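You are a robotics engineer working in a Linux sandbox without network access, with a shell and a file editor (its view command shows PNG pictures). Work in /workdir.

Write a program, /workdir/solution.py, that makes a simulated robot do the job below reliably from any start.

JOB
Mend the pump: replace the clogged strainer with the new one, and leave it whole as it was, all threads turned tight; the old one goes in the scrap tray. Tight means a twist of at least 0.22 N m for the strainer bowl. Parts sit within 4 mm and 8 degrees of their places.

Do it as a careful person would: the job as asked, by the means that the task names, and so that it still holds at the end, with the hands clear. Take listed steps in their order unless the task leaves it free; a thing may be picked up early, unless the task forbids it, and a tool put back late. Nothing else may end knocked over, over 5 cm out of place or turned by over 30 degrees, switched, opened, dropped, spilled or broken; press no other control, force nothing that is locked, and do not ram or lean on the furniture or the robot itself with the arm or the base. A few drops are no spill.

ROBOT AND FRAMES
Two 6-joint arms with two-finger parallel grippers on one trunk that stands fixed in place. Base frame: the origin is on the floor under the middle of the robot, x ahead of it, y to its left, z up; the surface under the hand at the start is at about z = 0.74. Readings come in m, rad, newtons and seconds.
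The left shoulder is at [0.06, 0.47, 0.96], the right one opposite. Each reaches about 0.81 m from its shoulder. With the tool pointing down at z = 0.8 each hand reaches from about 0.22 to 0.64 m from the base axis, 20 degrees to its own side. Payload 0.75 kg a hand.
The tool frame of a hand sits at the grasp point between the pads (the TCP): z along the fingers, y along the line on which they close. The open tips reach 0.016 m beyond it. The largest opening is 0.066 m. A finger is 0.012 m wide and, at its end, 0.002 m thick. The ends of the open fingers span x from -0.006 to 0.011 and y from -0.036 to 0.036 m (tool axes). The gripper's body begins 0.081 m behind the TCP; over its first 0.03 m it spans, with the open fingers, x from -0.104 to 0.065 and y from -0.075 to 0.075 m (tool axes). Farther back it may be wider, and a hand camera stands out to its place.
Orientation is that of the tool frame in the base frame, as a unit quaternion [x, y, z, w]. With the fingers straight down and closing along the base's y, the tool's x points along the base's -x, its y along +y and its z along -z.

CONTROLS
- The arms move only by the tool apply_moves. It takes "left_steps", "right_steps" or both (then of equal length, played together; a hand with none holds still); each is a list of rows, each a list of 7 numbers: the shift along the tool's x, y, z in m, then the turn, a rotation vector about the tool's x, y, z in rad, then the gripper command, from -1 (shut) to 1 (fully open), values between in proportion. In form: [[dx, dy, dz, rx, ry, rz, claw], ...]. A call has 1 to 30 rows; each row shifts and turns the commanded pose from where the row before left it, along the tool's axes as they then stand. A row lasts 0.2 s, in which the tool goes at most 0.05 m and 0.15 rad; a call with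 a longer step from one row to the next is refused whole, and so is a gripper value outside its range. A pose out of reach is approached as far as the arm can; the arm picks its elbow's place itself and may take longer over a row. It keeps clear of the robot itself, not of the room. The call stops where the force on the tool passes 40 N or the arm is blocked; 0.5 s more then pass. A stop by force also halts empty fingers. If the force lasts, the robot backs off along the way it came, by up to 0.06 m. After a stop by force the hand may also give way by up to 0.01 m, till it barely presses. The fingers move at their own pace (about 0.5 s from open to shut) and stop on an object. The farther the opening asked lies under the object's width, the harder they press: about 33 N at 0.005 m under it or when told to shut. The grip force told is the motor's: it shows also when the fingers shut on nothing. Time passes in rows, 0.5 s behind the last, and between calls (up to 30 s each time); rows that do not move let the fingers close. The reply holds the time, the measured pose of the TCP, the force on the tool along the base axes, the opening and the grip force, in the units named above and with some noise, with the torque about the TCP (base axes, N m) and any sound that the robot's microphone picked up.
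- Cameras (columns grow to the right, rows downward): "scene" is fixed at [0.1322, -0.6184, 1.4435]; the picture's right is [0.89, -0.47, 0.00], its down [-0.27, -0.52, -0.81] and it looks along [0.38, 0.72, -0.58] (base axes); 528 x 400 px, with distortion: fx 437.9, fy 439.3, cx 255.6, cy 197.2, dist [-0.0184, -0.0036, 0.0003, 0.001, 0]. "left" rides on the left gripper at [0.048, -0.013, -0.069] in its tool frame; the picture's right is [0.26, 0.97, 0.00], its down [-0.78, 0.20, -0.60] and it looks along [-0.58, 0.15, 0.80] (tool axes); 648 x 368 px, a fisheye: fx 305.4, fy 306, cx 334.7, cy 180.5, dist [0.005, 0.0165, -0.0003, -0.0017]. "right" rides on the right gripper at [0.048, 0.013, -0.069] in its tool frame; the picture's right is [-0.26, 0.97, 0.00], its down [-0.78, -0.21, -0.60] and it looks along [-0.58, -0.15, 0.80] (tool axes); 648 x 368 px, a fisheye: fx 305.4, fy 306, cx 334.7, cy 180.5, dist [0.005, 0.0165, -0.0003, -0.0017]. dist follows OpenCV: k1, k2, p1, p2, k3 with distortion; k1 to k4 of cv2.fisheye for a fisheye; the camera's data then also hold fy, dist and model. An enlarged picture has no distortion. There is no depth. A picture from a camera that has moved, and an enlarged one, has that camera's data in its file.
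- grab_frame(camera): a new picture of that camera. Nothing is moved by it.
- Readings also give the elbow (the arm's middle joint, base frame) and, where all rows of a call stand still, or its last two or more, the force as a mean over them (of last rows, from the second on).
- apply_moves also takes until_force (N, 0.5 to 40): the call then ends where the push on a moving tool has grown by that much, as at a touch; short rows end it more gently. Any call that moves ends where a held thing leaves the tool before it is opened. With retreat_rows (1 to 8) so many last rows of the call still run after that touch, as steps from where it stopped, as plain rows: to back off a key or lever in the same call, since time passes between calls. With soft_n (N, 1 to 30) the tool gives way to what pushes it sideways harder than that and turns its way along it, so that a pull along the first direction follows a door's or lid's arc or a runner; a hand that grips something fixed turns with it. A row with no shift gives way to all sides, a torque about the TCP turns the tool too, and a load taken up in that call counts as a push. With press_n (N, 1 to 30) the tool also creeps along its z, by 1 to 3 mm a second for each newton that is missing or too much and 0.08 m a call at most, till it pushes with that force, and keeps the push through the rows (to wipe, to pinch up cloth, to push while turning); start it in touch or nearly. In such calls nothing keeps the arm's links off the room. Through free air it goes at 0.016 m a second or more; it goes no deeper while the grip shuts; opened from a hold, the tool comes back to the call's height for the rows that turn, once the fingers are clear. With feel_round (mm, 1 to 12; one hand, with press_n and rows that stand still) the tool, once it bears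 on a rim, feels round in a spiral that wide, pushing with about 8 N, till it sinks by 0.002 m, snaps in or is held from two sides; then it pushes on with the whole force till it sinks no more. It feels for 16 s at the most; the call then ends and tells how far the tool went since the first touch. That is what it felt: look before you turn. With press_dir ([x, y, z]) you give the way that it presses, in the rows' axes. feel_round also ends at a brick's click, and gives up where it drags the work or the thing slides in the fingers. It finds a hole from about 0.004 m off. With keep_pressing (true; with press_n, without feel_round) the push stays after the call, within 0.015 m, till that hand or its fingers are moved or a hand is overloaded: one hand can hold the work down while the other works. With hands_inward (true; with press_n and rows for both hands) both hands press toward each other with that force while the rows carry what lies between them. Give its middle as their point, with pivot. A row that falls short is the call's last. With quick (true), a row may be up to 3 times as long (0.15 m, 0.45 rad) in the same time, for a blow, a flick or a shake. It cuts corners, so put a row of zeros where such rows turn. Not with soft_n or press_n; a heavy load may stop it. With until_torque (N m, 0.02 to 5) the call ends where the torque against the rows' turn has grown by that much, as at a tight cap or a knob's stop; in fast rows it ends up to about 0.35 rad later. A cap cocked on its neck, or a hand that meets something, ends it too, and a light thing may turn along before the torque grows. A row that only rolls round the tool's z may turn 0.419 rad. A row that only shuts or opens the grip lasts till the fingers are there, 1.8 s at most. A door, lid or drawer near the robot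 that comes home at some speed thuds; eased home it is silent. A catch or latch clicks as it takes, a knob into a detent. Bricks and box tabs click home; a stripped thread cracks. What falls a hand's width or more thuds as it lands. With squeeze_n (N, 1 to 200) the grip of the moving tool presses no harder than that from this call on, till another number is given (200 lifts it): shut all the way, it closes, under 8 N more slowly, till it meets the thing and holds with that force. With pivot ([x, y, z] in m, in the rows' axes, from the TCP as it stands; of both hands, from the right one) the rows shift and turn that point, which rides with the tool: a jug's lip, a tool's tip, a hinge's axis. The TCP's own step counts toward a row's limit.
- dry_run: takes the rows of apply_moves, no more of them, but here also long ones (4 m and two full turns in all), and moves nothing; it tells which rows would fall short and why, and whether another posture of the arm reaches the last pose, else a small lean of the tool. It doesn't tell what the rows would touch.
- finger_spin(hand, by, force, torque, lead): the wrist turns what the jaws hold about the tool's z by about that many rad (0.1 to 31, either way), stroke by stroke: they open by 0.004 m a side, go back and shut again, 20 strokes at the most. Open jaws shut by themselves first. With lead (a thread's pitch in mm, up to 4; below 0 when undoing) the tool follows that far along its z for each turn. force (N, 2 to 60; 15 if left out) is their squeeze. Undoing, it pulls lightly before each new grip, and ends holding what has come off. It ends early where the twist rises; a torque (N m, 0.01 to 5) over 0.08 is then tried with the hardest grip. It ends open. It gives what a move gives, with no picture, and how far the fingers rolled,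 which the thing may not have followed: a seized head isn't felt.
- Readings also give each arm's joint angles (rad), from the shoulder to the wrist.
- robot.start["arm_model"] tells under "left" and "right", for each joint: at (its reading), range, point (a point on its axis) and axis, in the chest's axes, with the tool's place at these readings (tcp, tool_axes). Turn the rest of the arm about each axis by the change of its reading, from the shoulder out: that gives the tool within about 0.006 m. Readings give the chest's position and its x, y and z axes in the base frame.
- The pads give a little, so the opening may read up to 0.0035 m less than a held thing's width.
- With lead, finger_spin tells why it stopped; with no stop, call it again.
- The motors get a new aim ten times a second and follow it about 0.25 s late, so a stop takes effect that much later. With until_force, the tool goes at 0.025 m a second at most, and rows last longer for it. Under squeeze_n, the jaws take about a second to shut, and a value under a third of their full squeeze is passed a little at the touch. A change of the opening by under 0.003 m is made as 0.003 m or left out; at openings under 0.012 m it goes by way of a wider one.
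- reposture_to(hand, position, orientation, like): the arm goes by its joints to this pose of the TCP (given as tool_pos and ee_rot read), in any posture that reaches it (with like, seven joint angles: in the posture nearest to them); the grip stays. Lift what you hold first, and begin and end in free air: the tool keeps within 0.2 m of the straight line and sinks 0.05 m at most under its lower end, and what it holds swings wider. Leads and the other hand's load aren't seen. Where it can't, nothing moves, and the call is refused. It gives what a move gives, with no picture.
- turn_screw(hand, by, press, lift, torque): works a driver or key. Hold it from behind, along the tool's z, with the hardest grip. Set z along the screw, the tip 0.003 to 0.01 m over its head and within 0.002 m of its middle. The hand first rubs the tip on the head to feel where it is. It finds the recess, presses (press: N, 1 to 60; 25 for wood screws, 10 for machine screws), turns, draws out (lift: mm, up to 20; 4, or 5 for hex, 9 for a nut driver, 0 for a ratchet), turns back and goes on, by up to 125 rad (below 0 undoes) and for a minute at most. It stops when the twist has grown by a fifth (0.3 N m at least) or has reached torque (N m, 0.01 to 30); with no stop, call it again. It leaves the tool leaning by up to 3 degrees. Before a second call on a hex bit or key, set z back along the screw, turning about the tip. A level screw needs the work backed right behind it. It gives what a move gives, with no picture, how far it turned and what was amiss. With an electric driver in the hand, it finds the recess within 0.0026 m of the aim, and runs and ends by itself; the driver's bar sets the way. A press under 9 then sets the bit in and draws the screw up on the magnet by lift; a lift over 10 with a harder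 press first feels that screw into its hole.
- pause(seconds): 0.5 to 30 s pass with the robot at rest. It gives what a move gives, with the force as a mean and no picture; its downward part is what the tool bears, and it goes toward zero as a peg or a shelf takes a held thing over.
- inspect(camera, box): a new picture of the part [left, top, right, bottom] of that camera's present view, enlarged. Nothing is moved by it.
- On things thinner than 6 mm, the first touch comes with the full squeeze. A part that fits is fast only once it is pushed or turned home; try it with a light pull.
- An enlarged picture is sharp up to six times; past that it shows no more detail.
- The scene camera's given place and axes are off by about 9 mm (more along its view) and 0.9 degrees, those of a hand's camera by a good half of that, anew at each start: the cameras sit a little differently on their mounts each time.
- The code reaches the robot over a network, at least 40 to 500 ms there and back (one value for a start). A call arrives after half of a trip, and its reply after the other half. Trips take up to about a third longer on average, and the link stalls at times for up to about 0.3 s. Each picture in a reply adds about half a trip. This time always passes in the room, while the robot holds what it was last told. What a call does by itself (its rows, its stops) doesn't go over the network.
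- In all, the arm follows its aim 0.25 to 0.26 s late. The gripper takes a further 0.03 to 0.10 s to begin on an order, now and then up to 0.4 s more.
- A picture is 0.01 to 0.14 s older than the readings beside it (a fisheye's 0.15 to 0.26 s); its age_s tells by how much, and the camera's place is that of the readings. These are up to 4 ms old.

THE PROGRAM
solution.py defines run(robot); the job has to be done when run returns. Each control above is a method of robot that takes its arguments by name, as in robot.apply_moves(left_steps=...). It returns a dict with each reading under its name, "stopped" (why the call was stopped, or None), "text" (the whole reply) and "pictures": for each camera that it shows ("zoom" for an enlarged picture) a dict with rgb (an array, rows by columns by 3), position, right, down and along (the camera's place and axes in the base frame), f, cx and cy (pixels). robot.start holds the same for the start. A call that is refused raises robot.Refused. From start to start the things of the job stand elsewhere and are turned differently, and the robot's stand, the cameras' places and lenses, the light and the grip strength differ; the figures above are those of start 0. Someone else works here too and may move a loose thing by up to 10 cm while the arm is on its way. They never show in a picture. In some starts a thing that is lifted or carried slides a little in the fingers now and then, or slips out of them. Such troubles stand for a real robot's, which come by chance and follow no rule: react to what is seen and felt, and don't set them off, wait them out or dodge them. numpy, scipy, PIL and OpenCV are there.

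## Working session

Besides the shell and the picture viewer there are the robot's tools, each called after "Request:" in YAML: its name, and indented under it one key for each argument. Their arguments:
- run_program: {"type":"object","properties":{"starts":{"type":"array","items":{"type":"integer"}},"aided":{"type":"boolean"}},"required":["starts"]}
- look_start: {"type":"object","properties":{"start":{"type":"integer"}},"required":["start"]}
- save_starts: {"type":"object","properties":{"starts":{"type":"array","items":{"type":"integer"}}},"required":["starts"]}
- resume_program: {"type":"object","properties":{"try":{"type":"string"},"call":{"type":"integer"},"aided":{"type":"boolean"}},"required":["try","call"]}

Start 0 reads:
time_s: 0.0
left_tool_pos: [0.2953, 0.1962, 1.1282]
left_ee_rot: [0.0, 1.0, 0.004, -0.003]
left_contact_force: [0.0, 0.2, 0.2]
left_wrist_torque: [0.05, 0.0, 0.01]
left_opening: 0.0659
left_grasp_force: 0.0
left_joint angles: [0.86, 0.04, 0.0, 1.293, 0.0, 1.819, 0.859]
left_elbow: [0.107, 0.4159, 1.2569]
right_tool_pos: [0.2688, -0.1088, 1.065]
right_ee_rot: [-0.001, 1.0, -0.005, -0.003]
right_contact_force: [-0.7, -0.6, -0.1]
right_wrist_torque: [0.01, 0.0, 0.02]
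right_opening: 0.0659
right_grasp_force: 0.0
right_joint angles: [1.047, 0.209, 0.0, 1.283, 0.0, 1.663, 1.045]
right_elbow: [0.12, -0.3659, 1.241]
chest position: [-0.0, -0.0001, 0.9601]
chest axes: [[1.0, 0.0004, 0.0], [-0.0004, 1.0, 0.0], [0.0, 0.0, 1.0]]
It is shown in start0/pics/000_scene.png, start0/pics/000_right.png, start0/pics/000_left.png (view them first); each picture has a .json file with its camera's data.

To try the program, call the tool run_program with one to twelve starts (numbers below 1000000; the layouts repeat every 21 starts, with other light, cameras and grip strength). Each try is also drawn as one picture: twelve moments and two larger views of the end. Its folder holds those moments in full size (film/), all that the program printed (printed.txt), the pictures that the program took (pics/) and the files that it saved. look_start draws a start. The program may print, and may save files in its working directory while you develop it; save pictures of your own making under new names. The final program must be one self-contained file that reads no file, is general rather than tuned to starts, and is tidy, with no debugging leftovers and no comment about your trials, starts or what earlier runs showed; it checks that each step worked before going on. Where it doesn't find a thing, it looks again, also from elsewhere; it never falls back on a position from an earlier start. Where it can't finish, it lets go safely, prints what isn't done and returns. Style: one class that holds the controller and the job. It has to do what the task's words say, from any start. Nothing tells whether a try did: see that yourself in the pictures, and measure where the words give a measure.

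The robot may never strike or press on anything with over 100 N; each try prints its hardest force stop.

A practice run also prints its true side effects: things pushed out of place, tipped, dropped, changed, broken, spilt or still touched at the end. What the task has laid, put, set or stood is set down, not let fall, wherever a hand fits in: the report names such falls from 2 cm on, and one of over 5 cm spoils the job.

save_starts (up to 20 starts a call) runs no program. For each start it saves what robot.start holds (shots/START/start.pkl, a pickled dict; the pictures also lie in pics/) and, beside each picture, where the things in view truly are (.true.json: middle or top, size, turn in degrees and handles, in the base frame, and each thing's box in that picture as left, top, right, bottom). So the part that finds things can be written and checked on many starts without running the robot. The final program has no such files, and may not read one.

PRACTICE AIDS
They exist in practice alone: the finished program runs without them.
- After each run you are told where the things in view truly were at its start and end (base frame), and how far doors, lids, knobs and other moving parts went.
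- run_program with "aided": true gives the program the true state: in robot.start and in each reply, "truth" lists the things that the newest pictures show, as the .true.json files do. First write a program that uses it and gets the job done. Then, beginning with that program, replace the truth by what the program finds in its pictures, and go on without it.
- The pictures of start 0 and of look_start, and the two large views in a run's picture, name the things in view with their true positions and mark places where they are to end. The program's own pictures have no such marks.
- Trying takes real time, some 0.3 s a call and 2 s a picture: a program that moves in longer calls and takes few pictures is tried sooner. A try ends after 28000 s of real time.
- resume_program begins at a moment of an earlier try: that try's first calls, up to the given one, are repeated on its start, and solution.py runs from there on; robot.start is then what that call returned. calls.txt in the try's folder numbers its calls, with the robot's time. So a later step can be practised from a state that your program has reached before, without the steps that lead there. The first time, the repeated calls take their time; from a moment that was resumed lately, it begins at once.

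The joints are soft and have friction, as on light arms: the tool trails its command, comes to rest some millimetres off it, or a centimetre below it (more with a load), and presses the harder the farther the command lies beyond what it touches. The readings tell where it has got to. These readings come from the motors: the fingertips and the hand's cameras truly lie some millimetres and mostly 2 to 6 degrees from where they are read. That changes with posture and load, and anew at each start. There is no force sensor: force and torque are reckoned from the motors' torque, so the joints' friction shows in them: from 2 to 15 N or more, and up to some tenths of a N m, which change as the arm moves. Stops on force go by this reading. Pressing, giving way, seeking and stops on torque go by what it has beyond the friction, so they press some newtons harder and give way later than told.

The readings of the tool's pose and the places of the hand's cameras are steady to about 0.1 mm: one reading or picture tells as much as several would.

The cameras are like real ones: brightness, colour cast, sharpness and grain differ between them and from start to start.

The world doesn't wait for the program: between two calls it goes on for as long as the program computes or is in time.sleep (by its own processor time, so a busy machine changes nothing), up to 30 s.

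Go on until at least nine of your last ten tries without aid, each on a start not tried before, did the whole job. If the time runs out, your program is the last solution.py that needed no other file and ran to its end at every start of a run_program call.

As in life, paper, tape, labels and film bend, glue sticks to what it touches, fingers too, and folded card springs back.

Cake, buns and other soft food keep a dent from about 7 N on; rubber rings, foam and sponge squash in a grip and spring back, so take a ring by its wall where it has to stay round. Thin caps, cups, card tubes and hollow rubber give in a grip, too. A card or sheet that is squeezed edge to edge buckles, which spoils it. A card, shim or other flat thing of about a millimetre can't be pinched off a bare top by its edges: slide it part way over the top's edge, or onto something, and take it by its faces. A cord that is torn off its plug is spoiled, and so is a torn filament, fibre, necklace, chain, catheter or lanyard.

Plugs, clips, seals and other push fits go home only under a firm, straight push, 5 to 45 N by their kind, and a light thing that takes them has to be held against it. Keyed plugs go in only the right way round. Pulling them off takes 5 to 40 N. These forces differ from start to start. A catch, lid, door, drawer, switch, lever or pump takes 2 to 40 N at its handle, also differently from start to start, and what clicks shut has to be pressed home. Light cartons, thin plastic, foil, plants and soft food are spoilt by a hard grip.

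```bash
cd /workdir; ls -laR . | head -50; cat start0/pics/*.json; nproc; free -g; python3 -c "import cv2, scipy, numpy; print(cv2.__version__, scipy.__version__, numpy.__version__)"; pip list 2>/dev/null
```

```text
.:
total 16
drwxr-xr-x  4 agent agent 4096 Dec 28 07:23 .
drwxr-xr-x 22 root  root  4096 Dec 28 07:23 ..
drwxr-xr-x  2 agent agent 4096 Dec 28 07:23 pics
drwxr-xr-x  3 agent agent 4096 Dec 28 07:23 start0

./pics:
total 8
drwxr-xr-x 2 agent agent 4096 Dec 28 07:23 .
drwxr-xr-x 4 agent agent 4096 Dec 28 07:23 ..

./start0:
total 12
drwxr-xr-x 3 agent agent 4096 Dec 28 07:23 .
drwxr-xr-x 4 agent agent 4096 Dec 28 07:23 ..
drwxr-xr-x 2 agent agent 4096 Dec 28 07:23 pics

./start0/pics:
total 972
drwxr-xr-x 2 agent agent   4096 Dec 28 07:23 .
drwxr-xr-x 3 agent agent   4096 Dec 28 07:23 ..
-rw-r--r-- 1 agent agent    272 Jan  1  1970 000_left.json
-rw-r--r-- 1 agent agent 313995 Jan  1  1970 000_left.png
-rw-r--r-- 1 agent agent    277 Jan  1  1970 000_right.json
-rw-r--r-- 1 agent agent 341821 Jan  1  1970 000_right.png
-rw-r--r-- 1 agent agent    275 Jan  1  1970 000_scene.json
-rw-r--r-- 1 agent agent 311811 Jan  1  1970 000_scene.png
{"position": [0.249, 0.1832, 1.1976], "right": [-0.2548, 0.9669, 0.0093], "down": [0.7801, 0.1998, 0.5928], "along": [0.5714, 0.1584, -0.8053], "f": 305.4, "cx": 334.7, "cy": 180.5, "fy": 306.0, "dist": [0.005, 0.0165, -0.0003, -0.0017], "model": "fisheye", "age_s": 0.19}{"position": [0.2214, -0.0942, 1.1344], "right": [0.2548, 0.9669, -0.0127], "down": [0.7791, -0.1975, 0.5949], "along": [0.5727, -0.1615, -0.8037], "f": 305.4, "cx": 334.7, "cy": 180.5, "fy": 306.0, "dist": [0.005, 0.0165, -0.0003, -0.0017], "model": "fisheye", "age_s": 0.247}{"position": [0.1322, -0.6184, 1.4435], "right": [0.8852, -0.4653, 0.0], "down": [-0.2707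, -0.515, -0.8133], "along": [0.3784, 0.7199, -0.5818], "f": 437.9, "cx": 255.6, "cy": 197.2, "fy": 439.3, "dist": [-0.0184, -0.0036, 0.0003, 0.001, 0], "model": "radial", "age_s": 0.08}2
               total        used        free      shared  buff/cache   available
Mem:               3           0           3           0           0           3
Swap:              0           0           0
4.12.0 1.16.1 2.3.5
```

View /workdir/start0/pics/000_scene.png

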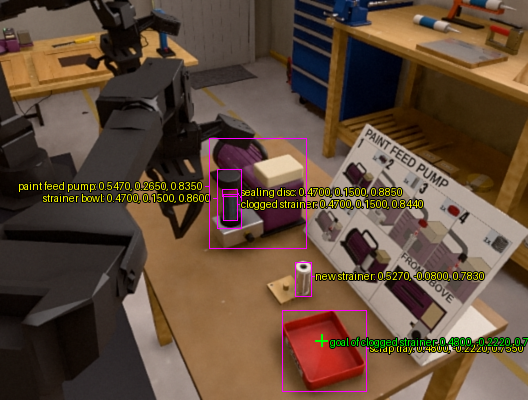

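View /workdir/start0/pics/000_right.png

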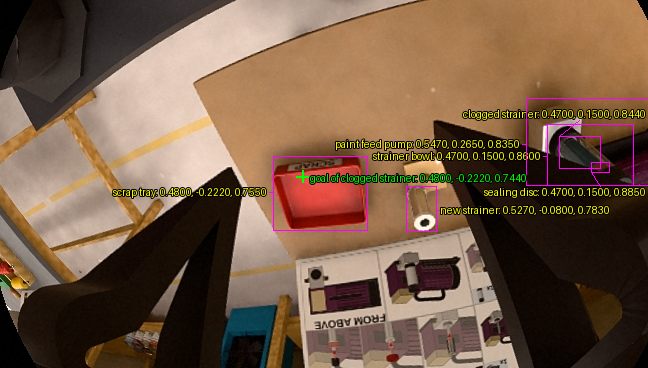

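View /workdir/start0/pics/000_left.png

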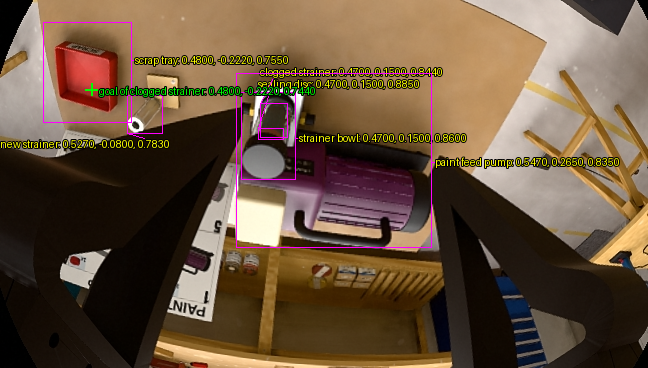

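Request:
save_starts:
  starts: [0,1,2,3,4,5,6,7,8,9,10,11,12,13,14,15,16,17,18,19]

```text
shots/0: start.pkl, pics/000_scene.true.json, pics/000_right.true.json, pics/000_left.true.json
shots/1: start.pkl, pics/000_scene.true.json, pics/000_right.true.json, pics/000_left.true.json
shots/2: start.pkl, pics/000_scene.true.json, pics/000_right.true.json, pics/000_left.true.json
shots/3: start.pkl, pics/000_scene.true.json, pics/000_right.true.json, pics/000_left.true.json
shots/4: start.pkl, pics/000_scene.true.json, pics/000_right.true.json, pics/000_left.true.json
shots/5: start.pkl, pics/000_scene.true.json, pics/000_right.true.json, pics/000_left.true.json
shots/6: start.pkl, pics/000_scene.true.json, pics/000_right.true.json, pics/000_left.true.json
shots/7: start.pkl, pics/000_scene.true.json, pics/000_right.true.json, pics/000_left.true.json
shots/8: start.pkl, pics/000_scene.true.json, pics/000_right.true.json, pics/000_left.true.json
shots/9: start.pkl, pics/000_scene.true.json, pics/000_right.true.json, pics/000_left.true.json
shots/10: start.pkl, pics/000_scene.true.json, pics/000_right.true.json, pics/000_left.true.json
shots/11: start.pkl, pics/000_scene.true.json, pics/000_right.true.json, pics/000_left.true.json
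shots/12: start.pkl, pics/000_scene.true.json, pics/000_right.true.json, pics/000_left.true.json
shots/13: start.pkl, pics/000_scene.true.json, pics/000_right.true.json, pics/000_left.true.json
shots/14: start.pkl, pics/000_scene.true.json, pics/000_right.true.json, pics/000_left.true.json
shots/15: start.pkl, pics/000_scene.true.json, pics/000_right.true.json, pics/000_left.true.json
shots/16: start.pkl, pics/000_scene.true.json, pics/000_right.true.json, pics/000_left.true.json
shots/17: start.pkl, pics/000_scene.true.json, pics/000_right.true.json, pics/000_left.true.json
shots/18: start.pkl, pics/000_scene.true.json, pics/000_right.true.json, pics/000_left.true.json
shots/19: start.pkl, pics/000_scene.true.json, pics/000_right.true.json, pics/000_left.true.json
```

Request:
look_start:
  start: 1

```text
time_s: 0.0
left_tool_pos: [0.3184, 0.2723, 1.1186]
left_ee_rot: [0.0, 1.0, 0.004, -0.004]
left_contact_force: [0.1, -0.3, 0.6]
left_wrist_torque: [0.01, -0.02, 0.02]
left_opening: 0.066
left_grasp_force: 0.1
left_joint angles: [0.654, -0.091, 0.0, 1.48, 0.0, 1.763, 0.653]
left_elbow: [0.086, 0.45, 1.264]
right_tool_pos: [0.2848, -0.0553, 1.0638]
right_ee_rot: [0.0, 1.0, -0.006, -0.002]
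right_contact_force: [1.0, 0.9, 0.2]
right_wrist_torque: [0.02, -0.03, 0.01]
right_opening: 0.066
right_grasp_force: 0.0
right_joint angles: [1.073, 0.431, 0.0, 0.949, 0.0, 1.773, 1.073]
right_elbow: [0.146, -0.3119, 1.2081]
chest position: [0.0, -0.0001, 0.9601]
chest axes: [[1.0, 0.0, 0.0], [0.0, 1.0, 0.0], [0.0, 0.0, 1.0]]
pictures: runs/002_start1/pics/000_scene.png, runs/002_start1/pics/000_right.png, runs/002_start1/pics/000_left.png
```

```bash
cd /workdir; ls shots/0 shots/0/pics; cat shots/0/pics/000_scene.true.json; echo; python3 -c "
import pickle
d=pickle.load(open('shots/0/start.pkl','rb'))
for k,v in d.items():
    if k=='pictures':
        for c,p in v.items(): print(c,{a:(b if a!='rgb' else b.shape) for a,b in p.items()})
    else: print(repr(k),v)
"
python3 -c "
import json
for s in range(20):
    print(s)
    seen={}
    for c in ['scene','left','right']:
        t=json.load(open(f'shots/{s}/pics/000_{c}.true.json'))
        if s==0 and c=='scene': print(type(t))
"
```

```text
shots/0:
pics
start.pkl

shots/0/pics:
000_left.json
000_left.png
000_left.true.json
000_right.json
000_right.png
000_right.true.json
000_scene.json
000_scene.png
000_scene.true.json
{"time_s": 0.0, "things": [{"name": "new strainer", "centre": [0.527, -0.08, 0.783], "size": [0.03, 0.03, 0.07], "yaw": -52.0, "tilt": 0, "foot_top_z": [0.748, 0.818], "box": [295, 262, 311, 296]}, {"name": "sealing disc", "centre": [0.47, 0.15, 0.885], "size": [0.035, 0.035, 0.012], "yaw": -90.0, "tilt": 0, "foot_top_z": [0.879, 0.891], "box": [222, 189, 237, 196]}, {"name": "strainer bowl", "centre": [0.47, 0.15, 0.86], "size": [0.052, 0.052, 0.129], "yaw": -90.0, "tilt": 0, "foot_top_z": [0.795, 0.924], "box": [217, 169, 241, 228]}, {"name": "clogged strainer", "centre": [0.47, 0.15, 0.844], "size":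 [0.03, 0.03, 0.07], "yaw": -90.0, "tilt": 0, "foot_top_z": [0.809, 0.879], "box": [223, 194, 237, 220]}, {"name": "scrap", "top": [0.48, -0.222, 0.744], "size": [0.124, 0.104], "yaw": -99.0}, {"name": "scrap tray", "centre": [0.48, -0.222, 0.755], "size": [0.13, 0.11, 0.03], "yaw": -99.0, "tilt": 0, "foot_top_z": [0.74, 0.77], "box": [282, 310, 366, 391]}, {"name": "paint feed pump", "centre": [0.547, 0.265, 0.835], "size": [0.35, 0.226, 0.191], "yaw": -90.0, "tilt": 0, "foot_top_z": [0.74, 0.931], "box": [209, 138, 306, 248]}]}
'stopped' None
'text' time_s: 0.0
left_tool_pos: [0.2953, 0.1962, 1.1282]
left_ee_rot: [0.0, 1.0, 0.004, -0.003]
left_contact_force: [0.0, 0.2, 0.2]
left_wrist_torque: [0.05, 0.0, 0.01]
left_opening: 0.0659
left_grasp_force: 0.0
left_joint angles: [0.86, 0.04, 0.0, 1.293, 0.0, 1.819, 0.859]
left_elbow: [0.107, 0.4159, 1.2569]
right_tool_pos: [0.2688, -0.1088, 1.065]
right_ee_rot: [-0.001, 1.0, -0.005, -0.003]
right_contact_force: [-0.7, -0.6, -0.1]
right_wrist_torque: [0.01, 0.0, 0.02]
right_opening: 0.0659
right_grasp_force: 0.0
right_joint angles: [1.047, 0.209, 0.0, 1.283, 0.0, 1.663, 1.045]
right_elbow: [0.12, -0.3659, 1.241]
chest position: [-0.0, -0.0001, 0.9601]
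chest axes: [[1.0, 0.0004, 0.0], [-0.0004, 1.0, 0.0], [0.0, 0.0, 1.0]]
'time_s' 0.0
'left_tool_pos' [0.2953, 0.1962, 1.1282]
'left_ee_rot' [0.0, 1.0, 0.004, -0.003]
'left_contact_force' [0.0, 0.2, 0.2]
'left_wrist_torque' [0.05, 0.0, 0.01]
'left_opening' 0.0659
'left_grasp_force' 0.0
'left_joint angles' [0.86, 0.04, 0.0, 1.293, 0.0, 1.819, 0.859]
'left_elbow' [0.107, 0.4159, 1.2569]
'right_tool_pos' [0.2688, -0.1088, 1.065]
'right_ee_rot' [-0.001, 1.0, -0.005, -0.003]
'right_contact_force' [-0.7, -0.6, -0.1]
'right_wrist_torque' [0.01, 0.0, 0.02]
'right_opening' 0.0659
'right_grasp_force' 0.0
'right_joint angles' [1.047, 0.209, 0.0, 1.283, 0.0, 1.663, 1.045]
'right_elbow' [0.12, -0.3659, 1.241]
'chest position' [-0.0, -0.0001, 0.9601]
'chest axes' [[1.0, 0.0004, 0.0], [-0.0004, 1.0, 0.0], [0.0, 0.0, 1.0]]
scene {'position': array([ 0.1322, -0.6184,  1.4435]), 'right': array([ 0.8852, -0.4653,  0.    ]), 'down': array([-0.2707, -0.515 , -0.8133]), 'along': array([ 0.3784,  0.7199, -0.5818]), 'f': 437.9, 'cx': 255.6, 'cy': 197.2, 'fy': 439.3, 'dist': array([-0.0184, -0.0036,  0.0003,  0.001 ,  0.    ]), 'model': 'radial', 'age_s': 0.08, 'rgb': (400, 528, 3)}
right {'position': array([ 0.2214, -0.0942,  1.1344]), 'right': array([ 0.2548,  0.9669, -0.0127]), 'down': array([ 0.7791, -0.1975,  0.5949]), 'along': array([ 0.5727, -0.1615, -0.8037]), 'f': 305.4, 'cx': 334.7, 'cy': 180.5, 'fy': 306.0, 'dist': array([ 0.005 ,  0.0165, -0.0003, -0.0017]), 'model': 'fisheye', 'age_s': 0.247, 'rgb': (368, 648, 3)}
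left {'position': array([0.249 , 0.1832, 1.1976]), 'right': array([-0.2548,  0.9669,  0.0093]), 'down': array([0.7801, 0.1998, 0.5928]), 'along': array([ 0.5714,  0.1584, -0.8053]), 'f': 305.4, 'cx': 334.7, 'cy': 180.5, 'fy': 306.0, 'dist': array([ 0.005 ,  0.0165, -0.0003, -0.0017]), 'model': 'fisheye', 'age_s': 0.19, 'rgb': (368, 648, 3)}
'arm_model' {'left': {'at': [0.8608, 0.04032, 0.0, 1.29311, 0.00087, 1.81916, 0.85905], 'range': [[-3.05433, 3.05433], [-1.81514, 1.22173], [0.0, 0.0], [0.03491, 3.10669], [-3.05433, 3.05433], [-1.8326, 2.19911], [-3.05433, 3.05433]], 'point': [[0.06, 0.47, -0.048], [0.06, 0.47, 0.0], [0.06, 0.47, 0.0], [0.1067, 0.4157, 0.2974], [0.2334, 0.2683, 0.3444], [0.2967, 0.1946, 0.3679], [0.2959, 0.1954, 0.2632]], 'axis': [[0.0, 0.0, -1.0], [0.7583, 0.6519, 0.0], [0.0, 0.0, 0.0], [0.7583, 0.6519, 0.0], [-0.6336, 0.7371, -0.2352], [0.7585, 0.6517, -0.0008], [0.0077, -0.0077, 0.9999]], 'slides': [False, False, False, False, False, False, False], 'tcp': [0.2953, 0.1961, 0.1682], 'tool_axes': [[-1.0, 0.0011, 0.0069], [0.0012, 1.0, 0.0077], [-0.0069, 0.0077, -0.9999]]}, 'right': {'at': [1.04685, 0.20926, 0.0, 1.28247, -0.0007, 1.66243, 1.04458], 'range': [[-3.05433, 3.05433], [-1.81514, 1.22173], [0.0, 0.0], [0.03491, 3.10669], [-3.05433, 3.05433], [-1.8326, 2.19911], [-3.05433, 3.05433]], 'point': [[0.06, -0.47, -0.0481], [0.06, -0.47, 0.0], [0.06, -0.47, 0.0], [0.1203, -0.3656, 0.2811], [0.2201, -0.193, 0.2969], [0.27, -0.1067, 0.3048], [0.2694, -0.1079, 0.2]], 'axis': [[0.0, 0.0, 1.0], [-0.8658, 0.5004, 0.0], [0.0, 0.0, 0.0], [-0.8658, 0.5004, 0.0], [0.4988, 0.8631, 0.0789], [-0.8658, 0.5004, -0.0007], [-0.0058, -0.0113, -0.9999]], 'slides': [False, False, False, False, False, False, False], 'tcp': [0.2689, -0.1089, 0.105], 'tool_axes': [[-1.0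, -0.0012, 0.005], [-0.0013, 0.9999, -0.0113], [-0.005, -0.0113, -0.9999]]}}
0
<class 'dict'>
1
2
3
4
5
6
7
8
9
10
11
12
13
14
15
16
17
18
19
```

```bash
cd /workdir; python3 -c "
import pickle,numpy as np
from PIL import Image
ims=[pickle.load(open(f'shots/{s}/start.pkl','rb'))['pictures']['scene']['rgb'] for s in range(20)]
print([i.shape for i in ims])
for k in range(2):
    W=Image.new('RGB',(528*4,400*3))
    for i,im in enumerate(ims[k*10:k*10+10]): W.paste(Image.fromarray(im),(528*(i%4),400*(i//4)))
    W.save(f'pics/scenes{k}.png')
"
```

```text
[(400, 528, 3), (400, 528, 3), (400, 528, 3), (400, 528, 3), (400, 528, 3), (400, 528, 3), (400, 528, 3), (400, 528, 3), (400, 528, 3), (400, 528, 3), (400, 528, 3), (400, 528, 3), (400, 528, 3), (400, 528, 3), (400, 528, 3), (400, 528, 3), (400, 528, 3), (400, 528, 3), (400, 528, 3), (400, 528, 3)]
```

View /workdir/pics/scenes0.png

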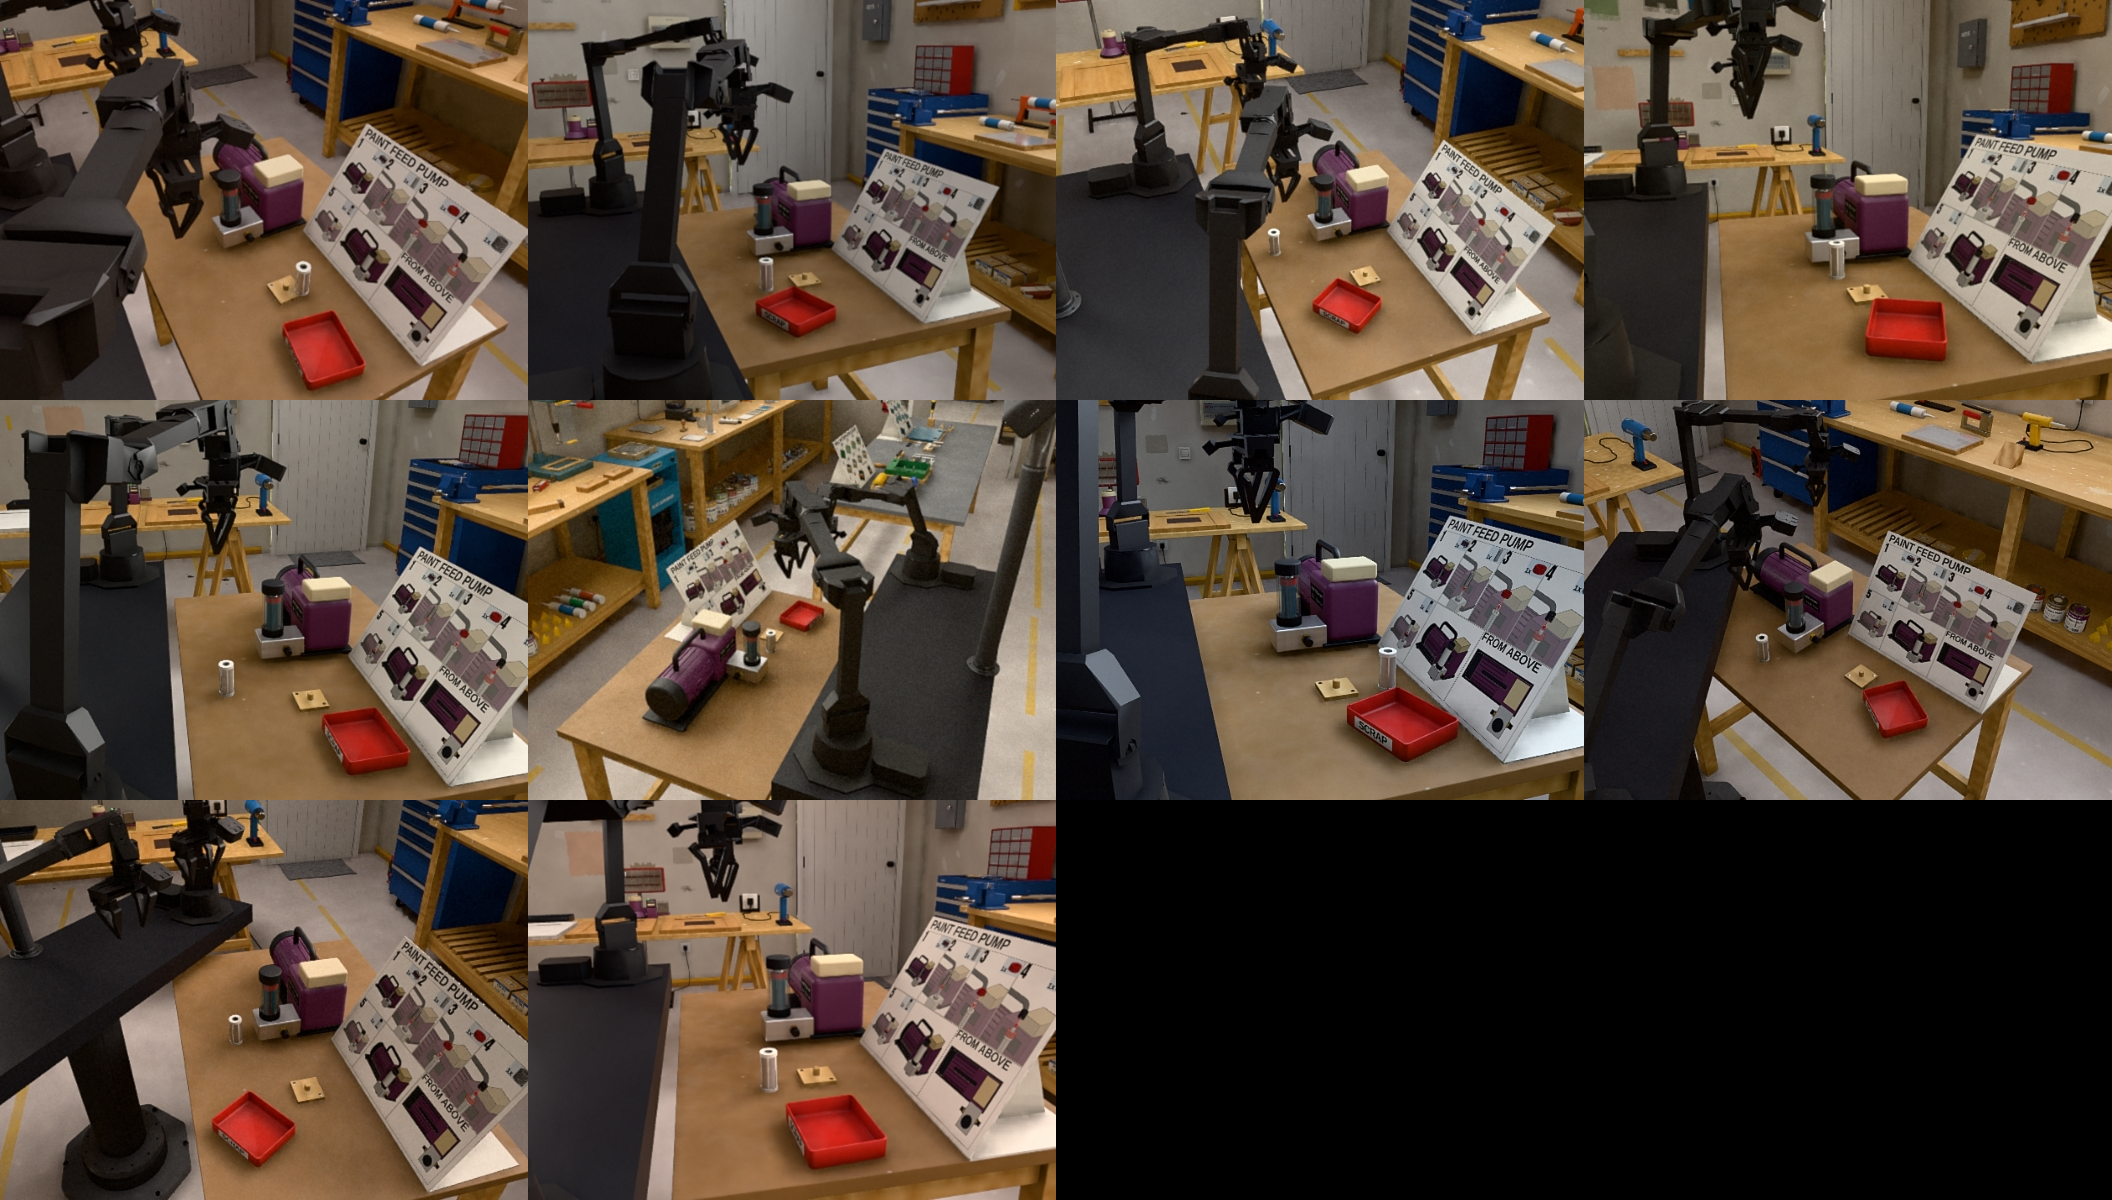

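```bash
cd /workdir; python3 -c "
import json,pickle
for s in range(20):
    seen={}
    for c in ['scene','left','right']:
        t=json.load(open(f'shots/{s}/pics/000_{c}.true.json'))
        for th in t['things']: seen[th['name']]=th
    d=pickle.load(open(f'shots/{s}/start.pkl','rb'))
    print(s,d['pictures']['scene']['position'],d['chest position'], ' | '.join(f\"{n[:9]} {th.get('centre',th.get('top'))} {th['yaw']:.0f}\" for n,th in sorted(seen.items()) if n in ('new strainer','strainer bowl','scrap tray','paint feed pump')), [ (n,th['size']) for n,th in seen.items() if n not in ('new strainer','strainer bowl','scrap tray','paint feed pump','scrap','sealing disc','clogged strainer')])
    sizes={n:th['size'] for n,th in seen.items()}
    if s==0: s0=sizes
    elif any(s0.get(n)!=v for n,v in sizes.items()): print('   ',sizes)
"
```

```text
0 [ 0.1322 -0.6184  1.4435] [-0.0, -0.0001, 0.9601] new strai [0.527, -0.08, 0.783] -52 | paint fee [0.547, 0.265, 0.835] -90 | scrap tra [0.48, -0.222, 0.755] -99 | strainer  [0.47, 0.15, 0.86] -90 []
1 [ 0.0028 -1.0627  1.2695] [0.0, -0.0001, 0.9601] new strai [0.355, -0.013, 0.775] -108 | paint fee [0.497, 0.315, 0.835] -90 | scrap tra [0.369, -0.157, 0.755] -69 | strainer  [0.42, 0.2, 0.86] -90 []
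2 [ 0.022  -0.9689  1.65  ] [0.0, -0.0, 0.96] new strai [0.315, 0.12, 0.775] -172 | paint fee [0.547, 0.265, 0.835] -90 | scrap tra [0.411, -0.146, 0.755] -57 | strainer  [0.47, 0.15, 0.86] -90 []
3 [ 0.2083 -0.8705  1.0919] [-0.0001, -0.0001, 0.9601] new strai [0.422, -0.003, 0.775] 84 | paint fee [0.497, 0.215, 0.835] -90 | scrap tra [0.463, -0.26, 0.755] -114 | strainer  [0.42, 0.1, 0.86] -90 [('spring', [0.024, 0.024, 0.024])]
    {'new strainer': [0.03, 0.03, 0.07], 'sealing disc': [0.035, 0.035, 0.012], 'spring': [0.024, 0.024, 0.024], 'strainer bowl': [0.052, 0.052, 0.129], 'clogged strainer': [0.03, 0.03, 0.07], 'scrap': [0.124, 0.104], 'paint feed pump': [0.35, 0.226, 0.191], 'scrap tray': [0.13, 0.11, 0.03]}
4 [ 0.198  -0.8597  1.2769] [-0.0001, 0.0001, 0.96] new strai [0.289, -0.045, 0.775] 31 | paint fee [0.497, 0.215, 0.835] -90 | scrap tra [0.5, -0.256, 0.755] -89 | strainer  [0.42, 0.1, 0.86] -90 []
5 [-0.139   1.3025  1.7654] [-0.0, 0.0001, 0.9601] new strai [0.422, 0.062, 0.775] -151 | paint fee [0.497, 0.315, 0.835] -90 | scrap tra [0.397, -0.146, 0.755] -100 | strainer  [0.42, 0.2, 0.86] -90 []
6 [ 0.1406 -0.815   1.1558] [-0.0001, -0.0001, 0.9601] new strai [0.487, -0.075, 0.775] -166 | paint fee [0.447, 0.265, 0.835] -90 | scrap tra [0.451, -0.206, 0.755] -71 | strainer  [0.37, 0.15, 0.86] -90 [('pump leaflet', [0.42, 0.193, 0.265])]
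    {'new strainer': [0.03, 0.03, 0.07], 'sealing disc': [0.035, 0.035, 0.012], 'strainer bowl': [0.052, 0.052, 0.129], 'clogged strainer': [0.03, 0.03, 0.07], 'scrap': [0.124, 0.104], 'paint feed pump': [0.35, 0.226, 0.191], 'scrap tray': [0.13, 0.11, 0.03], 'pump leaflet': [0.42, 0.193, 0.265]}
7 [ 0.4811 -0.9577  1.6806] [-0.0001, -0.0001, 0.96] new strai [0.286, 0.097, 0.775] 47 | paint fee [0.341, 0.291, 0.835] -45 | strainer  [0.368, 0.156, 0.86] -45 []
8 [ 0.9483 -0.5912  1.4716] [-0.0001, -0.0001, 0.9598] new strai [0.456, 0.084, 0.775] 35 | paint fee [0.482, 0.291, 0.835] -45 | strainer  [0.509, 0.156, 0.86] -45 []
9 [ 0.2427 -0.7916  1.1399] [-0.0, 0.0002, 0.9599] new strai [0.36, -0.03, 0.775] -42 | paint fee [0.497, 0.315, 0.835] -90 | scrap tra [0.426, -0.199, 0.755] -87 | strainer  [0.42, 0.2, 0.86] -90 []
10 [ 0.5119 -0.7373  1.5352] [0.0, -0.0001, 0.9601] new strai [0.278, 0.182, 0.775] -89 | paint fee [0.341, 0.362, 0.835] -45 | strainer  [0.368, 0.226, 0.86] -45 []
11 [ 0.1468 -0.8733  1.451 ] [-0.0001, -0.0001, 0.9599] new strai [0.432, -0.154, 0.775] 164 | paint fee [0.447, 0.065, 0.835] -90 | scrap tra [0.327, -0.365, 0.755] -111 | strainer  [0.37, -0.05, 0.86] -90 [('pump leaflet', [0.42, 0.193, 0.265])]
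    {'new strainer': [0.03, 0.03, 0.07], 'sealing disc': [0.035, 0.035, 0.012], 'strainer bowl': [0.052, 0.052, 0.129], 'clogged strainer': [0.03, 0.03, 0.07], 'scrap': [0.124, 0.104], 'paint feed pump': [0.35, 0.226, 0.191], 'pump leaflet': [0.42, 0.193, 0.265], 'scrap tray': [0.13, 0.11, 0.03]}
12 [ 0.1511 -0.5919  1.5246] [0.0, 0.0001, 0.9599] new strai [0.436, 0.014, 0.775] 100 | paint fee [0.547, 0.265, 0.835] -90 | scrap tra [0.422, -0.226, 0.755] -103 | strainer  [0.47, 0.15, 0.86] -90 []
13 [-0.2003 -0.764   1.8578] [0.0001, -0.0, 0.9601] new strai [0.51, 0.038, 0.775] -177 | paint fee [0.497, 0.415, 0.835] -90 | strainer  [0.42, 0.3, 0.86] -90 []
14 [-0.2693 -1.1934  1.8742] [-0.0, 0.0, 0.96] new strai [0.347, 0.026, 0.775] 44 | paint fee [0.547, 0.265, 0.835] -90 | scrap tra [0.492, -0.194, 0.755] -67 | strainer  [0.47, 0.15, 0.86] -90 []
15 [-0.1158 -1.0407  1.3   ] [0.0001, 0.0, 0.9599] new strai [0.573, -0.126, 0.775] -29 | paint fee [0.547, 0.265, 0.835] -90 | scrap tra [0.378, -0.168, 0.755] -55 | strainer  [0.47, 0.15, 0.86] -90 []
16 [ 0.1941 -0.6514  1.4427] [0.0001, 0.0, 0.9598] new strai [0.54, 0.097, 0.775] -144 | paint fee [0.497, 0.315, 0.835] -90 | scrap tra [0.338, -0.158, 0.755] -111 | strainer  [0.42, 0.2, 0.86] -90 []
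17 [ 0.7954 -0.6607  1.4178] [-0.0002, -0.0001, 0.96] new strai [0.477, 0.028, 0.775] 127 | paint fee [0.412, 0.291, 0.835] -45 | strainer  [0.438, 0.156, 0.86] -45 []
18 [ 0.0485 -0.5765  1.4481] [-0.0001, -0.0, 0.9601] new strai [0.495, 0.013, 0.775] 131 | paint fee [0.547, 0.265, 0.835] -90 | scrap tra [0.522, -0.173, 0.755] -85 | strainer  [0.47, 0.15, 0.86] -90 []
19 [-0.2192  0.5586  1.1495] [-0.0001, 0.0001, 0.9599] new strai [0.332, 0.069, 0.775] 169 | paint fee [0.497, 0.215, 0.835] -90 | scrap tra [0.498, -0.266, 0.755] -87 | strainer  [0.42, 0.1, 0.86] -90 [('spring', [0.024, 0.024, 0.024])]
    {'new strainer': [0.03, 0.03, 0.07], 'sealing disc': [0.035, 0.035, 0.012], 'spring': [0.024, 0.024, 0.024], 'strainer bowl': [0.052, 0.052, 0.129], 'clogged strainer': [0.03, 0.03, 0.07], 'scrap': [0.124, 0.104], 'paint feed pump': [0.35, 0.226, 0.191], 'scrap tray': [0.13, 0.11, 0.03]}
```

```bash
cd /workdir; cat > solution.py <<'E'
def run(robot):
    print(robot.start.get('truth'))
    r=robot.inspect(camera='scene', box=[330,110,528,260])
    print(r['text'])
    print({k:v for k,v in r['pictures']['zoom'].items() if k!='rgb'}, r['pictures']['zoom']['rgb'].shape)
    r=robot.inspect(camera='scene', box=[330,190,528,340])
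    r=robot.inspect(camera='scene', box=[350,140,450,215])
    r=robot.inspect(camera='scene', box=[420,150,528,240])
    r=robot.inspect(camera='scene', box=[190,145,320,260])
    r=robot.inspect(camera='scene', box=[215,148,295,228])
    r=robot.inspect(camera='scene', box=[220,235,320,310])
E
python3 -c "
import json
for s in (3,19,6):
  for c in ['scene','left','right']:
    for t in json.load(open(f'shots/{s}/pics/000_{c}.true.json'))['things']: print(s,c,t)
"
```

```text
3 scene {'name': 'new strainer', 'centre': [0.422, -0.003, 0.775], 'size': [0.03, 0.03, 0.07], 'yaw': 84.0, 'tilt': 0, 'foot_top_z': [0.74, 0.81], 'box': [245, 241, 261, 280]}
3 scene {'name': 'sealing disc', 'centre': [0.42, 0.1, 0.885], 'size': [0.035, 0.035, 0.012], 'yaw': -90.0, 'tilt': 0, 'foot_top_z': [0.879, 0.891], 'box': [231, 190, 247, 199]}
3 scene {'name': 'spring', 'centre': [0.42, 0.1, 0.903], 'size': [0.024, 0.024, 0.024], 'yaw': -90.0, 'tilt': 0, 'foot_top_z': [0.891, 0.915], 'box': [234, 189, 245, 192]}
3 scene {'name': 'strainer bowl', 'centre': [0.42, 0.1, 0.86], 'size': [0.052, 0.052, 0.129], 'yaw': -90.0, 'tilt': 0, 'foot_top_z': [0.795, 0.924], 'box': [226, 174, 251, 239]}
3 scene {'name': 'clogged strainer', 'centre': [0.42, 0.1, 0.844], 'size': [0.03, 0.03, 0.07], 'yaw': -90.0, 'tilt': 0, 'foot_top_z': [0.809, 0.879], 'box': [232, 198, 246, 229]}
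3 scene {'name': 'scrap', 'top': [0.463, -0.26, 0.744], 'size': [0.124, 0.104], 'yaw': -114.0}
3 scene {'name': 'paint feed pump', 'centre': [0.497, 0.215, 0.835], 'size': [0.35, 0.226, 0.191], 'yaw': -90.0, 'tilt': 0, 'foot_top_z': [0.74, 0.931], 'box': [221, 160, 328, 263]}
3 scene {'name': 'scrap tray', 'centre': [0.463, -0.26, 0.755], 'size': [0.13, 0.11, 0.03], 'yaw': -114.0, 'tilt': 0, 'foot_top_z': [0.74, 0.77], 'box': [281, 297, 363, 362]}
3 left {'name': 'new strainer', 'centre': [0.422, -0.003, 0.775], 'size': [0.03, 0.03, 0.07], 'yaw': 84.0, 'tilt': 0, 'foot_top_z': [0.74, 0.81], 'box': [199, 82, 237, 121]}
3 left {'name': 'sealing disc', 'centre': [0.42, 0.1, 0.885], 'size': [0.035, 0.035, 0.012], 'yaw': -90.0, 'tilt': 0, 'foot_top_z': [0.879, 0.891], 'box': [269, 156, 302, 170]}
3 left {'name': 'spring', 'centre': [0.42, 0.1, 0.903], 'size': [0.024, 0.024, 0.024], 'yaw': -90.0, 'tilt': 0, 'foot_top_z': [0.891, 0.915]}
3 left {'name': 'strainer bowl', 'centre': [0.42, 0.1, 0.86], 'size': [0.052, 0.052, 0.129], 'yaw': -90.0, 'tilt': 0, 'foot_top_z': [0.795, 0.924], 'box': [254, 109, 313, 219]}
3 left {'name': 'clogged strainer', 'centre': [0.42, 0.1, 0.844], 'size': [0.03, 0.03, 0.07], 'yaw': -90.0, 'tilt': 0, 'foot_top_z': [0.809, 0.879], 'box': [273, 123, 304, 164]}
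3 left {'name': 'scrap', 'top': [0.463, -0.26, 0.744], 'size': [0.124, 0.104], 'yaw': -114.0}
3 left {'name': 'paint feed pump', 'centre': [0.497, 0.215, 0.835], 'size': [0.35, 0.226, 0.191], 'yaw': -90.0, 'tilt': 0, 'foot_top_z': [0.74, 0.931], 'box': [235, 85, 432, 289]}
3 left {'name': 'scrap tray', 'centre': [0.463, -0.26, 0.755], 'size': [0.13, 0.11, 0.03], 'yaw': -114.0, 'tilt': 0, 'foot_top_z': [0.74, 0.77], 'box': [35, 27, 127, 146]}
3 right {'name': 'new strainer', 'centre': [0.422, -0.003, 0.775], 'size': [0.03, 0.03, 0.07], 'yaw': 84.0, 'tilt': 0, 'foot_top_z': [0.74, 0.81], 'box': [410, 93, 436, 131]}
3 right {'name': 'sealing disc', 'centre': [0.42, 0.1, 0.885], 'size': [0.035, 0.035, 0.012], 'yaw': -90.0, 'tilt': 0, 'foot_top_z': [0.879, 0.891]}
3 right {'name': 'spring', 'centre': [0.42, 0.1, 0.903], 'size': [0.024, 0.024, 0.024], 'yaw': -90.0, 'tilt': 0, 'foot_top_z': [0.891, 0.915]}
3 right {'name': 'strainer bowl', 'centre': [0.42, 0.1, 0.86], 'size': [0.052, 0.052, 0.129], 'yaw': -90.0, 'tilt': 0, 'foot_top_z': [0.795, 0.924], 'box': [477, 84, 539, 119]}
3 right {'name': 'clogged strainer', 'centre': [0.42, 0.1, 0.844], 'size': [0.03, 0.03, 0.07], 'yaw': -90.0, 'tilt': 0, 'foot_top_z': [0.809, 0.879], 'box': [488, 95, 522, 115]}
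3 right {'name': 'scrap', 'top': [0.463, -0.26, 0.744], 'size': [0.124, 0.104], 'yaw': -114.0}
3 right {'name': 'paint feed pump', 'centre': [0.497, 0.215, 0.835], 'size': [0.35, 0.226, 0.191], 'yaw': -90.0, 'tilt': 0, 'foot_top_z': [0.74, 0.931], 'box': [454, 62, 632, 190]}
3 right {'name': 'scrap tray', 'centre': [0.463, -0.26, 0.755], 'size': [0.13, 0.11, 0.03], 'yaw': -114.0, 'tilt': 0, 'foot_top_z': [0.74, 0.77], 'box': [234, 129, 316, 200]}
19 scene {'name': 'new strainer', 'centre': [0.332, 0.069, 0.775], 'size': [0.03, 0.03, 0.07], 'yaw': 169.0, 'tilt': 0, 'foot_top_z': [0.74, 0.81], 'box': [231, 311, 252, 363]}
19 scene {'name': 'sealing disc', 'centre': [0.42, 0.1, 0.885], 'size': [0.035, 0.035, 0.012], 'yaw': -90.0, 'tilt': 0, 'foot_top_z': [0.879, 0.891], 'box': [178, 251, 201, 264]}
19 scene {'name': 'spring', 'centre': [0.42, 0.1, 0.903], 'size': [0.024, 0.024, 0.024], 'yaw': -90.0, 'tilt': 0, 'foot_top_z': [0.891, 0.915], 'box': [182, 251, 197, 254]}
19 scene {'name': 'strainer bowl', 'centre': [0.42, 0.1, 0.86], 'size': [0.052, 0.052, 0.129], 'yaw': -90.0, 'tilt': 0, 'foot_top_z': [0.795, 0.924], 'box': [172, 227, 207, 318]}
19 scene {'name': 'clogged strainer', 'centre': [0.42, 0.1, 0.844], 'size': [0.03, 0.03, 0.07], 'yaw': -90.0, 'tilt': 0, 'foot_top_z': [0.809, 0.879], 'box': [179, 262, 199, 305]}
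19 scene {'name': 'scrap', 'top': [0.498, -0.266, 0.744], 'size': [0.124, 0.104], 'yaw': -87.0}
19 scene {'name': 'paint feed pump', 'centre': [0.497, 0.215, 0.835], 'size': [0.35, 0.226, 0.191], 'yaw': -90.0, 'tilt': 0, 'foot_top_z': [0.74, 0.931], 'box': [65, 212, 221, 353]}
19 scene {'name': 'scrap tray', 'centre': [0.498, -0.266, 0.755], 'size': [0.13, 0.11, 0.03], 'yaw': -87.0, 'tilt': 0, 'foot_top_z': [0.74, 0.77], 'box': [270, 250, 346, 289]}
19 left {'name': 'new strainer', 'centre': [0.332, 0.069, 0.775], 'size': [0.03, 0.03, 0.07], 'yaw': 169.0, 'tilt': 0, 'foot_top_z': [0.74, 0.81], 'box': [240, 21, 282, 56]}
19 left {'name': 'sealing disc', 'centre': [0.42, 0.1, 0.885], 'size': [0.035, 0.035, 0.012], 'yaw': -90.0, 'tilt': 0, 'foot_top_z': [0.879, 0.891], 'box': [249, 130, 273, 143]}
19 left {'name': 'spring', 'centre': [0.42, 0.1, 0.903], 'size': [0.024, 0.024, 0.024], 'yaw': -90.0, 'tilt': 0, 'foot_top_z': [0.891, 0.915]}
19 left {'name': 'strainer bowl', 'centre': [0.42, 0.1, 0.86], 'size': [0.052, 0.052, 0.129], 'yaw': -90.0, 'tilt': 0, 'foot_top_z': [0.795, 0.924], 'box': [218, 93, 296, 193]}
19 left {'name': 'clogged strainer', 'centre': [0.42, 0.1, 0.844], 'size': [0.03, 0.03, 0.07], 'yaw': -90.0, 'tilt': 0, 'foot_top_z': [0.809, 0.879], 'box': [250, 106, 286, 143]}
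19 left {'name': 'scrap', 'top': [0.498, -0.266, 0.744], 'size': [0.124, 0.104], 'yaw': -87.0}
19 left {'name': 'paint feed pump', 'centre': [0.497, 0.215, 0.835], 'size': [0.35, 0.226, 0.191], 'yaw': -90.0, 'tilt': 0, 'foot_top_z': [0.74, 0.931], 'box': [220, 75, 444, 286]}
19 left {'name': 'scrap tray', 'centre': [0.498, -0.266, 0.755], 'size': [0.13, 0.11, 0.03], 'yaw': -87.0, 'tilt': 0, 'foot_top_z': [0.74, 0.77], 'box': [46, 72, 118, 129]}
19 right {'name': 'new strainer', 'centre': [0.332, 0.069, 0.775], 'size': [0.03, 0.03, 0.07], 'yaw': 169.0, 'tilt': 0, 'foot_top_z': [0.74, 0.81], 'box': [425, 14, 473, 54]}
19 right {'name': 'sealing disc', 'centre': [0.42, 0.1, 0.885], 'size': [0.035, 0.035, 0.012], 'yaw': -90.0, 'tilt': 0, 'foot_top_z': [0.879, 0.891]}
19 right {'name': 'spring', 'centre': [0.42, 0.1, 0.903], 'size': [0.024, 0.024, 0.024], 'yaw': -90.0, 'tilt': 0, 'foot_top_z': [0.891, 0.915]}
19 right {'name': 'strainer bowl', 'centre': [0.42, 0.1, 0.86], 'size': [0.052, 0.052, 0.129], 'yaw': -90.0, 'tilt': 0, 'foot_top_z': [0.795, 0.924]}
19 right {'name': 'clogged strainer', 'centre': [0.42, 0.1, 0.844], 'size': [0.03, 0.03, 0.07], 'yaw': -90.0, 'tilt': 0, 'foot_top_z': [0.809, 0.879]}
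19 right {'name': 'scrap', 'top': [0.498, -0.266, 0.744], 'size': [0.124, 0.104], 'yaw': -87.0}
19 right {'name': 'paint feed pump', 'centre': [0.497, 0.215, 0.835], 'size': [0.35, 0.226, 0.191], 'yaw': -90.0, 'tilt': 0, 'foot_top_z': [0.74, 0.931], 'box': [433, 51, 618, 268]}
19 right {'name': 'scrap tray', 'centre': [0.498, -0.266, 0.755], 'size': [0.13, 0.11, 0.03], 'yaw': -87.0, 'tilt': 0, 'foot_top_z': [0.74, 0.77], 'box': [218, 153, 300, 234]}
6 scene {'name': 'new strainer', 'centre': [0.487, -0.075, 0.775], 'size': [0.03, 0.03, 0.07], 'yaw': -166.0, 'tilt': 0, 'foot_top_z': [0.74, 0.81], 'box': [322, 248, 340, 291]}
6 scene {'name': 'sealing disc', 'centre': [0.37, 0.15, 0.885], 'size': [0.035, 0.035, 0.012], 'yaw': -90.0, 'tilt': 0, 'foot_top_z': [0.879, 0.891], 'box': [223, 176, 241, 186]}
6 scene {'name': 'strainer bowl', 'centre': [0.37, 0.15, 0.86], 'size': [0.052, 0.052, 0.129], 'yaw': -90.0, 'tilt': 0, 'foot_top_z': [0.795, 0.924], 'box': [218, 158, 246, 227]}
6 scene {'name': 'clogged strainer', 'centre': [0.37, 0.15, 0.844], 'size': [0.03, 0.03, 0.07], 'yaw': -90.0, 'tilt': 0, 'foot_top_z': [0.809, 0.879], 'box': [225, 185, 241, 217]}
6 scene {'name': 'scrap', 'top': [0.451, -0.206, 0.744], 'size': [0.124, 0.104], 'yaw': -71.0}
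6 scene {'name': 'paint feed pump', 'centre': [0.447, 0.265, 0.835], 'size': [0.35, 0.226, 0.191], 'yaw': -90.0, 'tilt': 0, 'foot_top_z': [0.74, 0.931], 'box': [213, 139, 325, 252]}
6 scene {'name': 'scrap tray', 'centre': [0.451, -0.206, 0.755], 'size': [0.13, 0.11, 0.03], 'yaw': -71.0, 'tilt': 0, 'foot_top_z': [0.74, 0.77], 'box': [291, 287, 403, 362]}
6 scene {'name': 'pump leaflet', 'centre': [0.639, -0.115, 0.873], 'size': [0.42, 0.193, 0.265], 'yaw': -90.0, 'tilt': 0, 'foot_top_z': [0.74, 1.005], 'box': [322, 116, 529, 365]}
6 left {'name': 'new strainer', 'centre': [0.487, -0.075, 0.775], 'size': [0.03, 0.03, 0.07], 'yaw': -166.0, 'tilt': 0, 'foot_top_z': [0.74, 0.81], 'box': [152, 87, 175, 99]}
6 left {'name': 'sealing disc', 'centre': [0.37, 0.15, 0.885], 'size': [0.035, 0.035, 0.012], 'yaw': -90.0, 'tilt': 0, 'foot_top_z': [0.879, 0.891]}
6 left {'name': 'strainer bowl', 'centre': [0.37, 0.15, 0.86], 'size': [0.052, 0.052, 0.129], 'yaw': -90.0, 'tilt': 0, 'foot_top_z': [0.795, 0.924], 'box': [265, 27, 327, 113]}
6 left {'name': 'clogged strainer', 'centre': [0.37, 0.15, 0.844], 'size': [0.03, 0.03, 0.07], 'yaw': -90.0, 'tilt': 0, 'foot_top_z': [0.809, 0.879], 'box': [291, 38, 317, 57]}
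6 left {'name': 'scrap', 'top': [0.451, -0.206, 0.744], 'size': [0.124, 0.104], 'yaw': -71.0}
6 left {'name': 'paint feed pump', 'centre': [0.447, 0.265, 0.835], 'size': [0.35, 0.226, 0.191], 'yaw': -90.0, 'tilt': 0, 'foot_top_z': [0.74, 0.931], 'box': [256, 13, 489, 216]}
6 left {'name': 'scrap tray', 'centre': [0.451, -0.206, 0.755], 'size': [0.13, 0.11, 0.03], 'yaw': -71.0, 'tilt': 0, 'foot_top_z': [0.74, 0.77], 'box': [51, 26, 148, 118]}
6 left {'name': 'pump leaflet', 'centre': [0.639, -0.115, 0.873], 'size': [0.42, 0.193, 0.265], 'yaw': -90.0, 'tilt': 0, 'foot_top_z': [0.74, 1.005], 'box': [18, 126, 265, 326]}
6 right {'name': 'new strainer', 'centre': [0.487, -0.075, 0.775], 'size': [0.03, 0.03, 0.07], 'yaw': -166.0, 'tilt': 0, 'foot_top_z': [0.74, 0.81], 'box': [369, 155, 398, 200]}
6 right {'name': 'sealing disc', 'centre': [0.37, 0.15, 0.885], 'size': [0.035, 0.035, 0.012], 'yaw': -90.0, 'tilt': 0, 'foot_top_z': [0.879, 0.891], 'box': [556, 80, 582, 114]}
6 right {'name': 'strainer bowl', 'centre': [0.37, 0.15, 0.86], 'size': [0.052, 0.052, 0.129], 'yaw': -90.0, 'tilt': 0, 'foot_top_z': [0.795, 0.924], 'box': [510, 50, 615, 130]}
6 right {'name': 'clogged strainer', 'centre': [0.37, 0.15, 0.844], 'size': [0.03, 0.03, 0.07], 'yaw': -90.0, 'tilt': 0, 'foot_top_z': [0.809, 0.879], 'box': [525, 63, 574, 107]}
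6 right {'name': 'scrap', 'top': [0.451, -0.206, 0.744], 'size': [0.124, 0.104], 'yaw': -71.0}
6 right {'name': 'paint feed pump', 'centre': [0.447, 0.265, 0.835], 'size': [0.35, 0.226, 0.191], 'yaw': -90.0, 'tilt': 0, 'foot_top_z': [0.74, 0.931], 'box': [474, 26, 670, 230]}
6 right {'name': 'scrap tray', 'centre': [0.451, -0.206, 0.755], 'size': [0.13, 0.11, 0.03], 'yaw': -71.0, 'tilt': 0, 'foot_top_z': [0.74, 0.77], 'box': [244, 120, 346, 217]}
6 right {'name': 'pump leaflet', 'centre': [0.639, -0.115, 0.873], 'size': [0.42, 0.193, 0.265], 'yaw': -90.0, 'tilt': 0, 'foot_top_z': [0.74, 1.005], 'box': [247, 169, 551, 395]}
```

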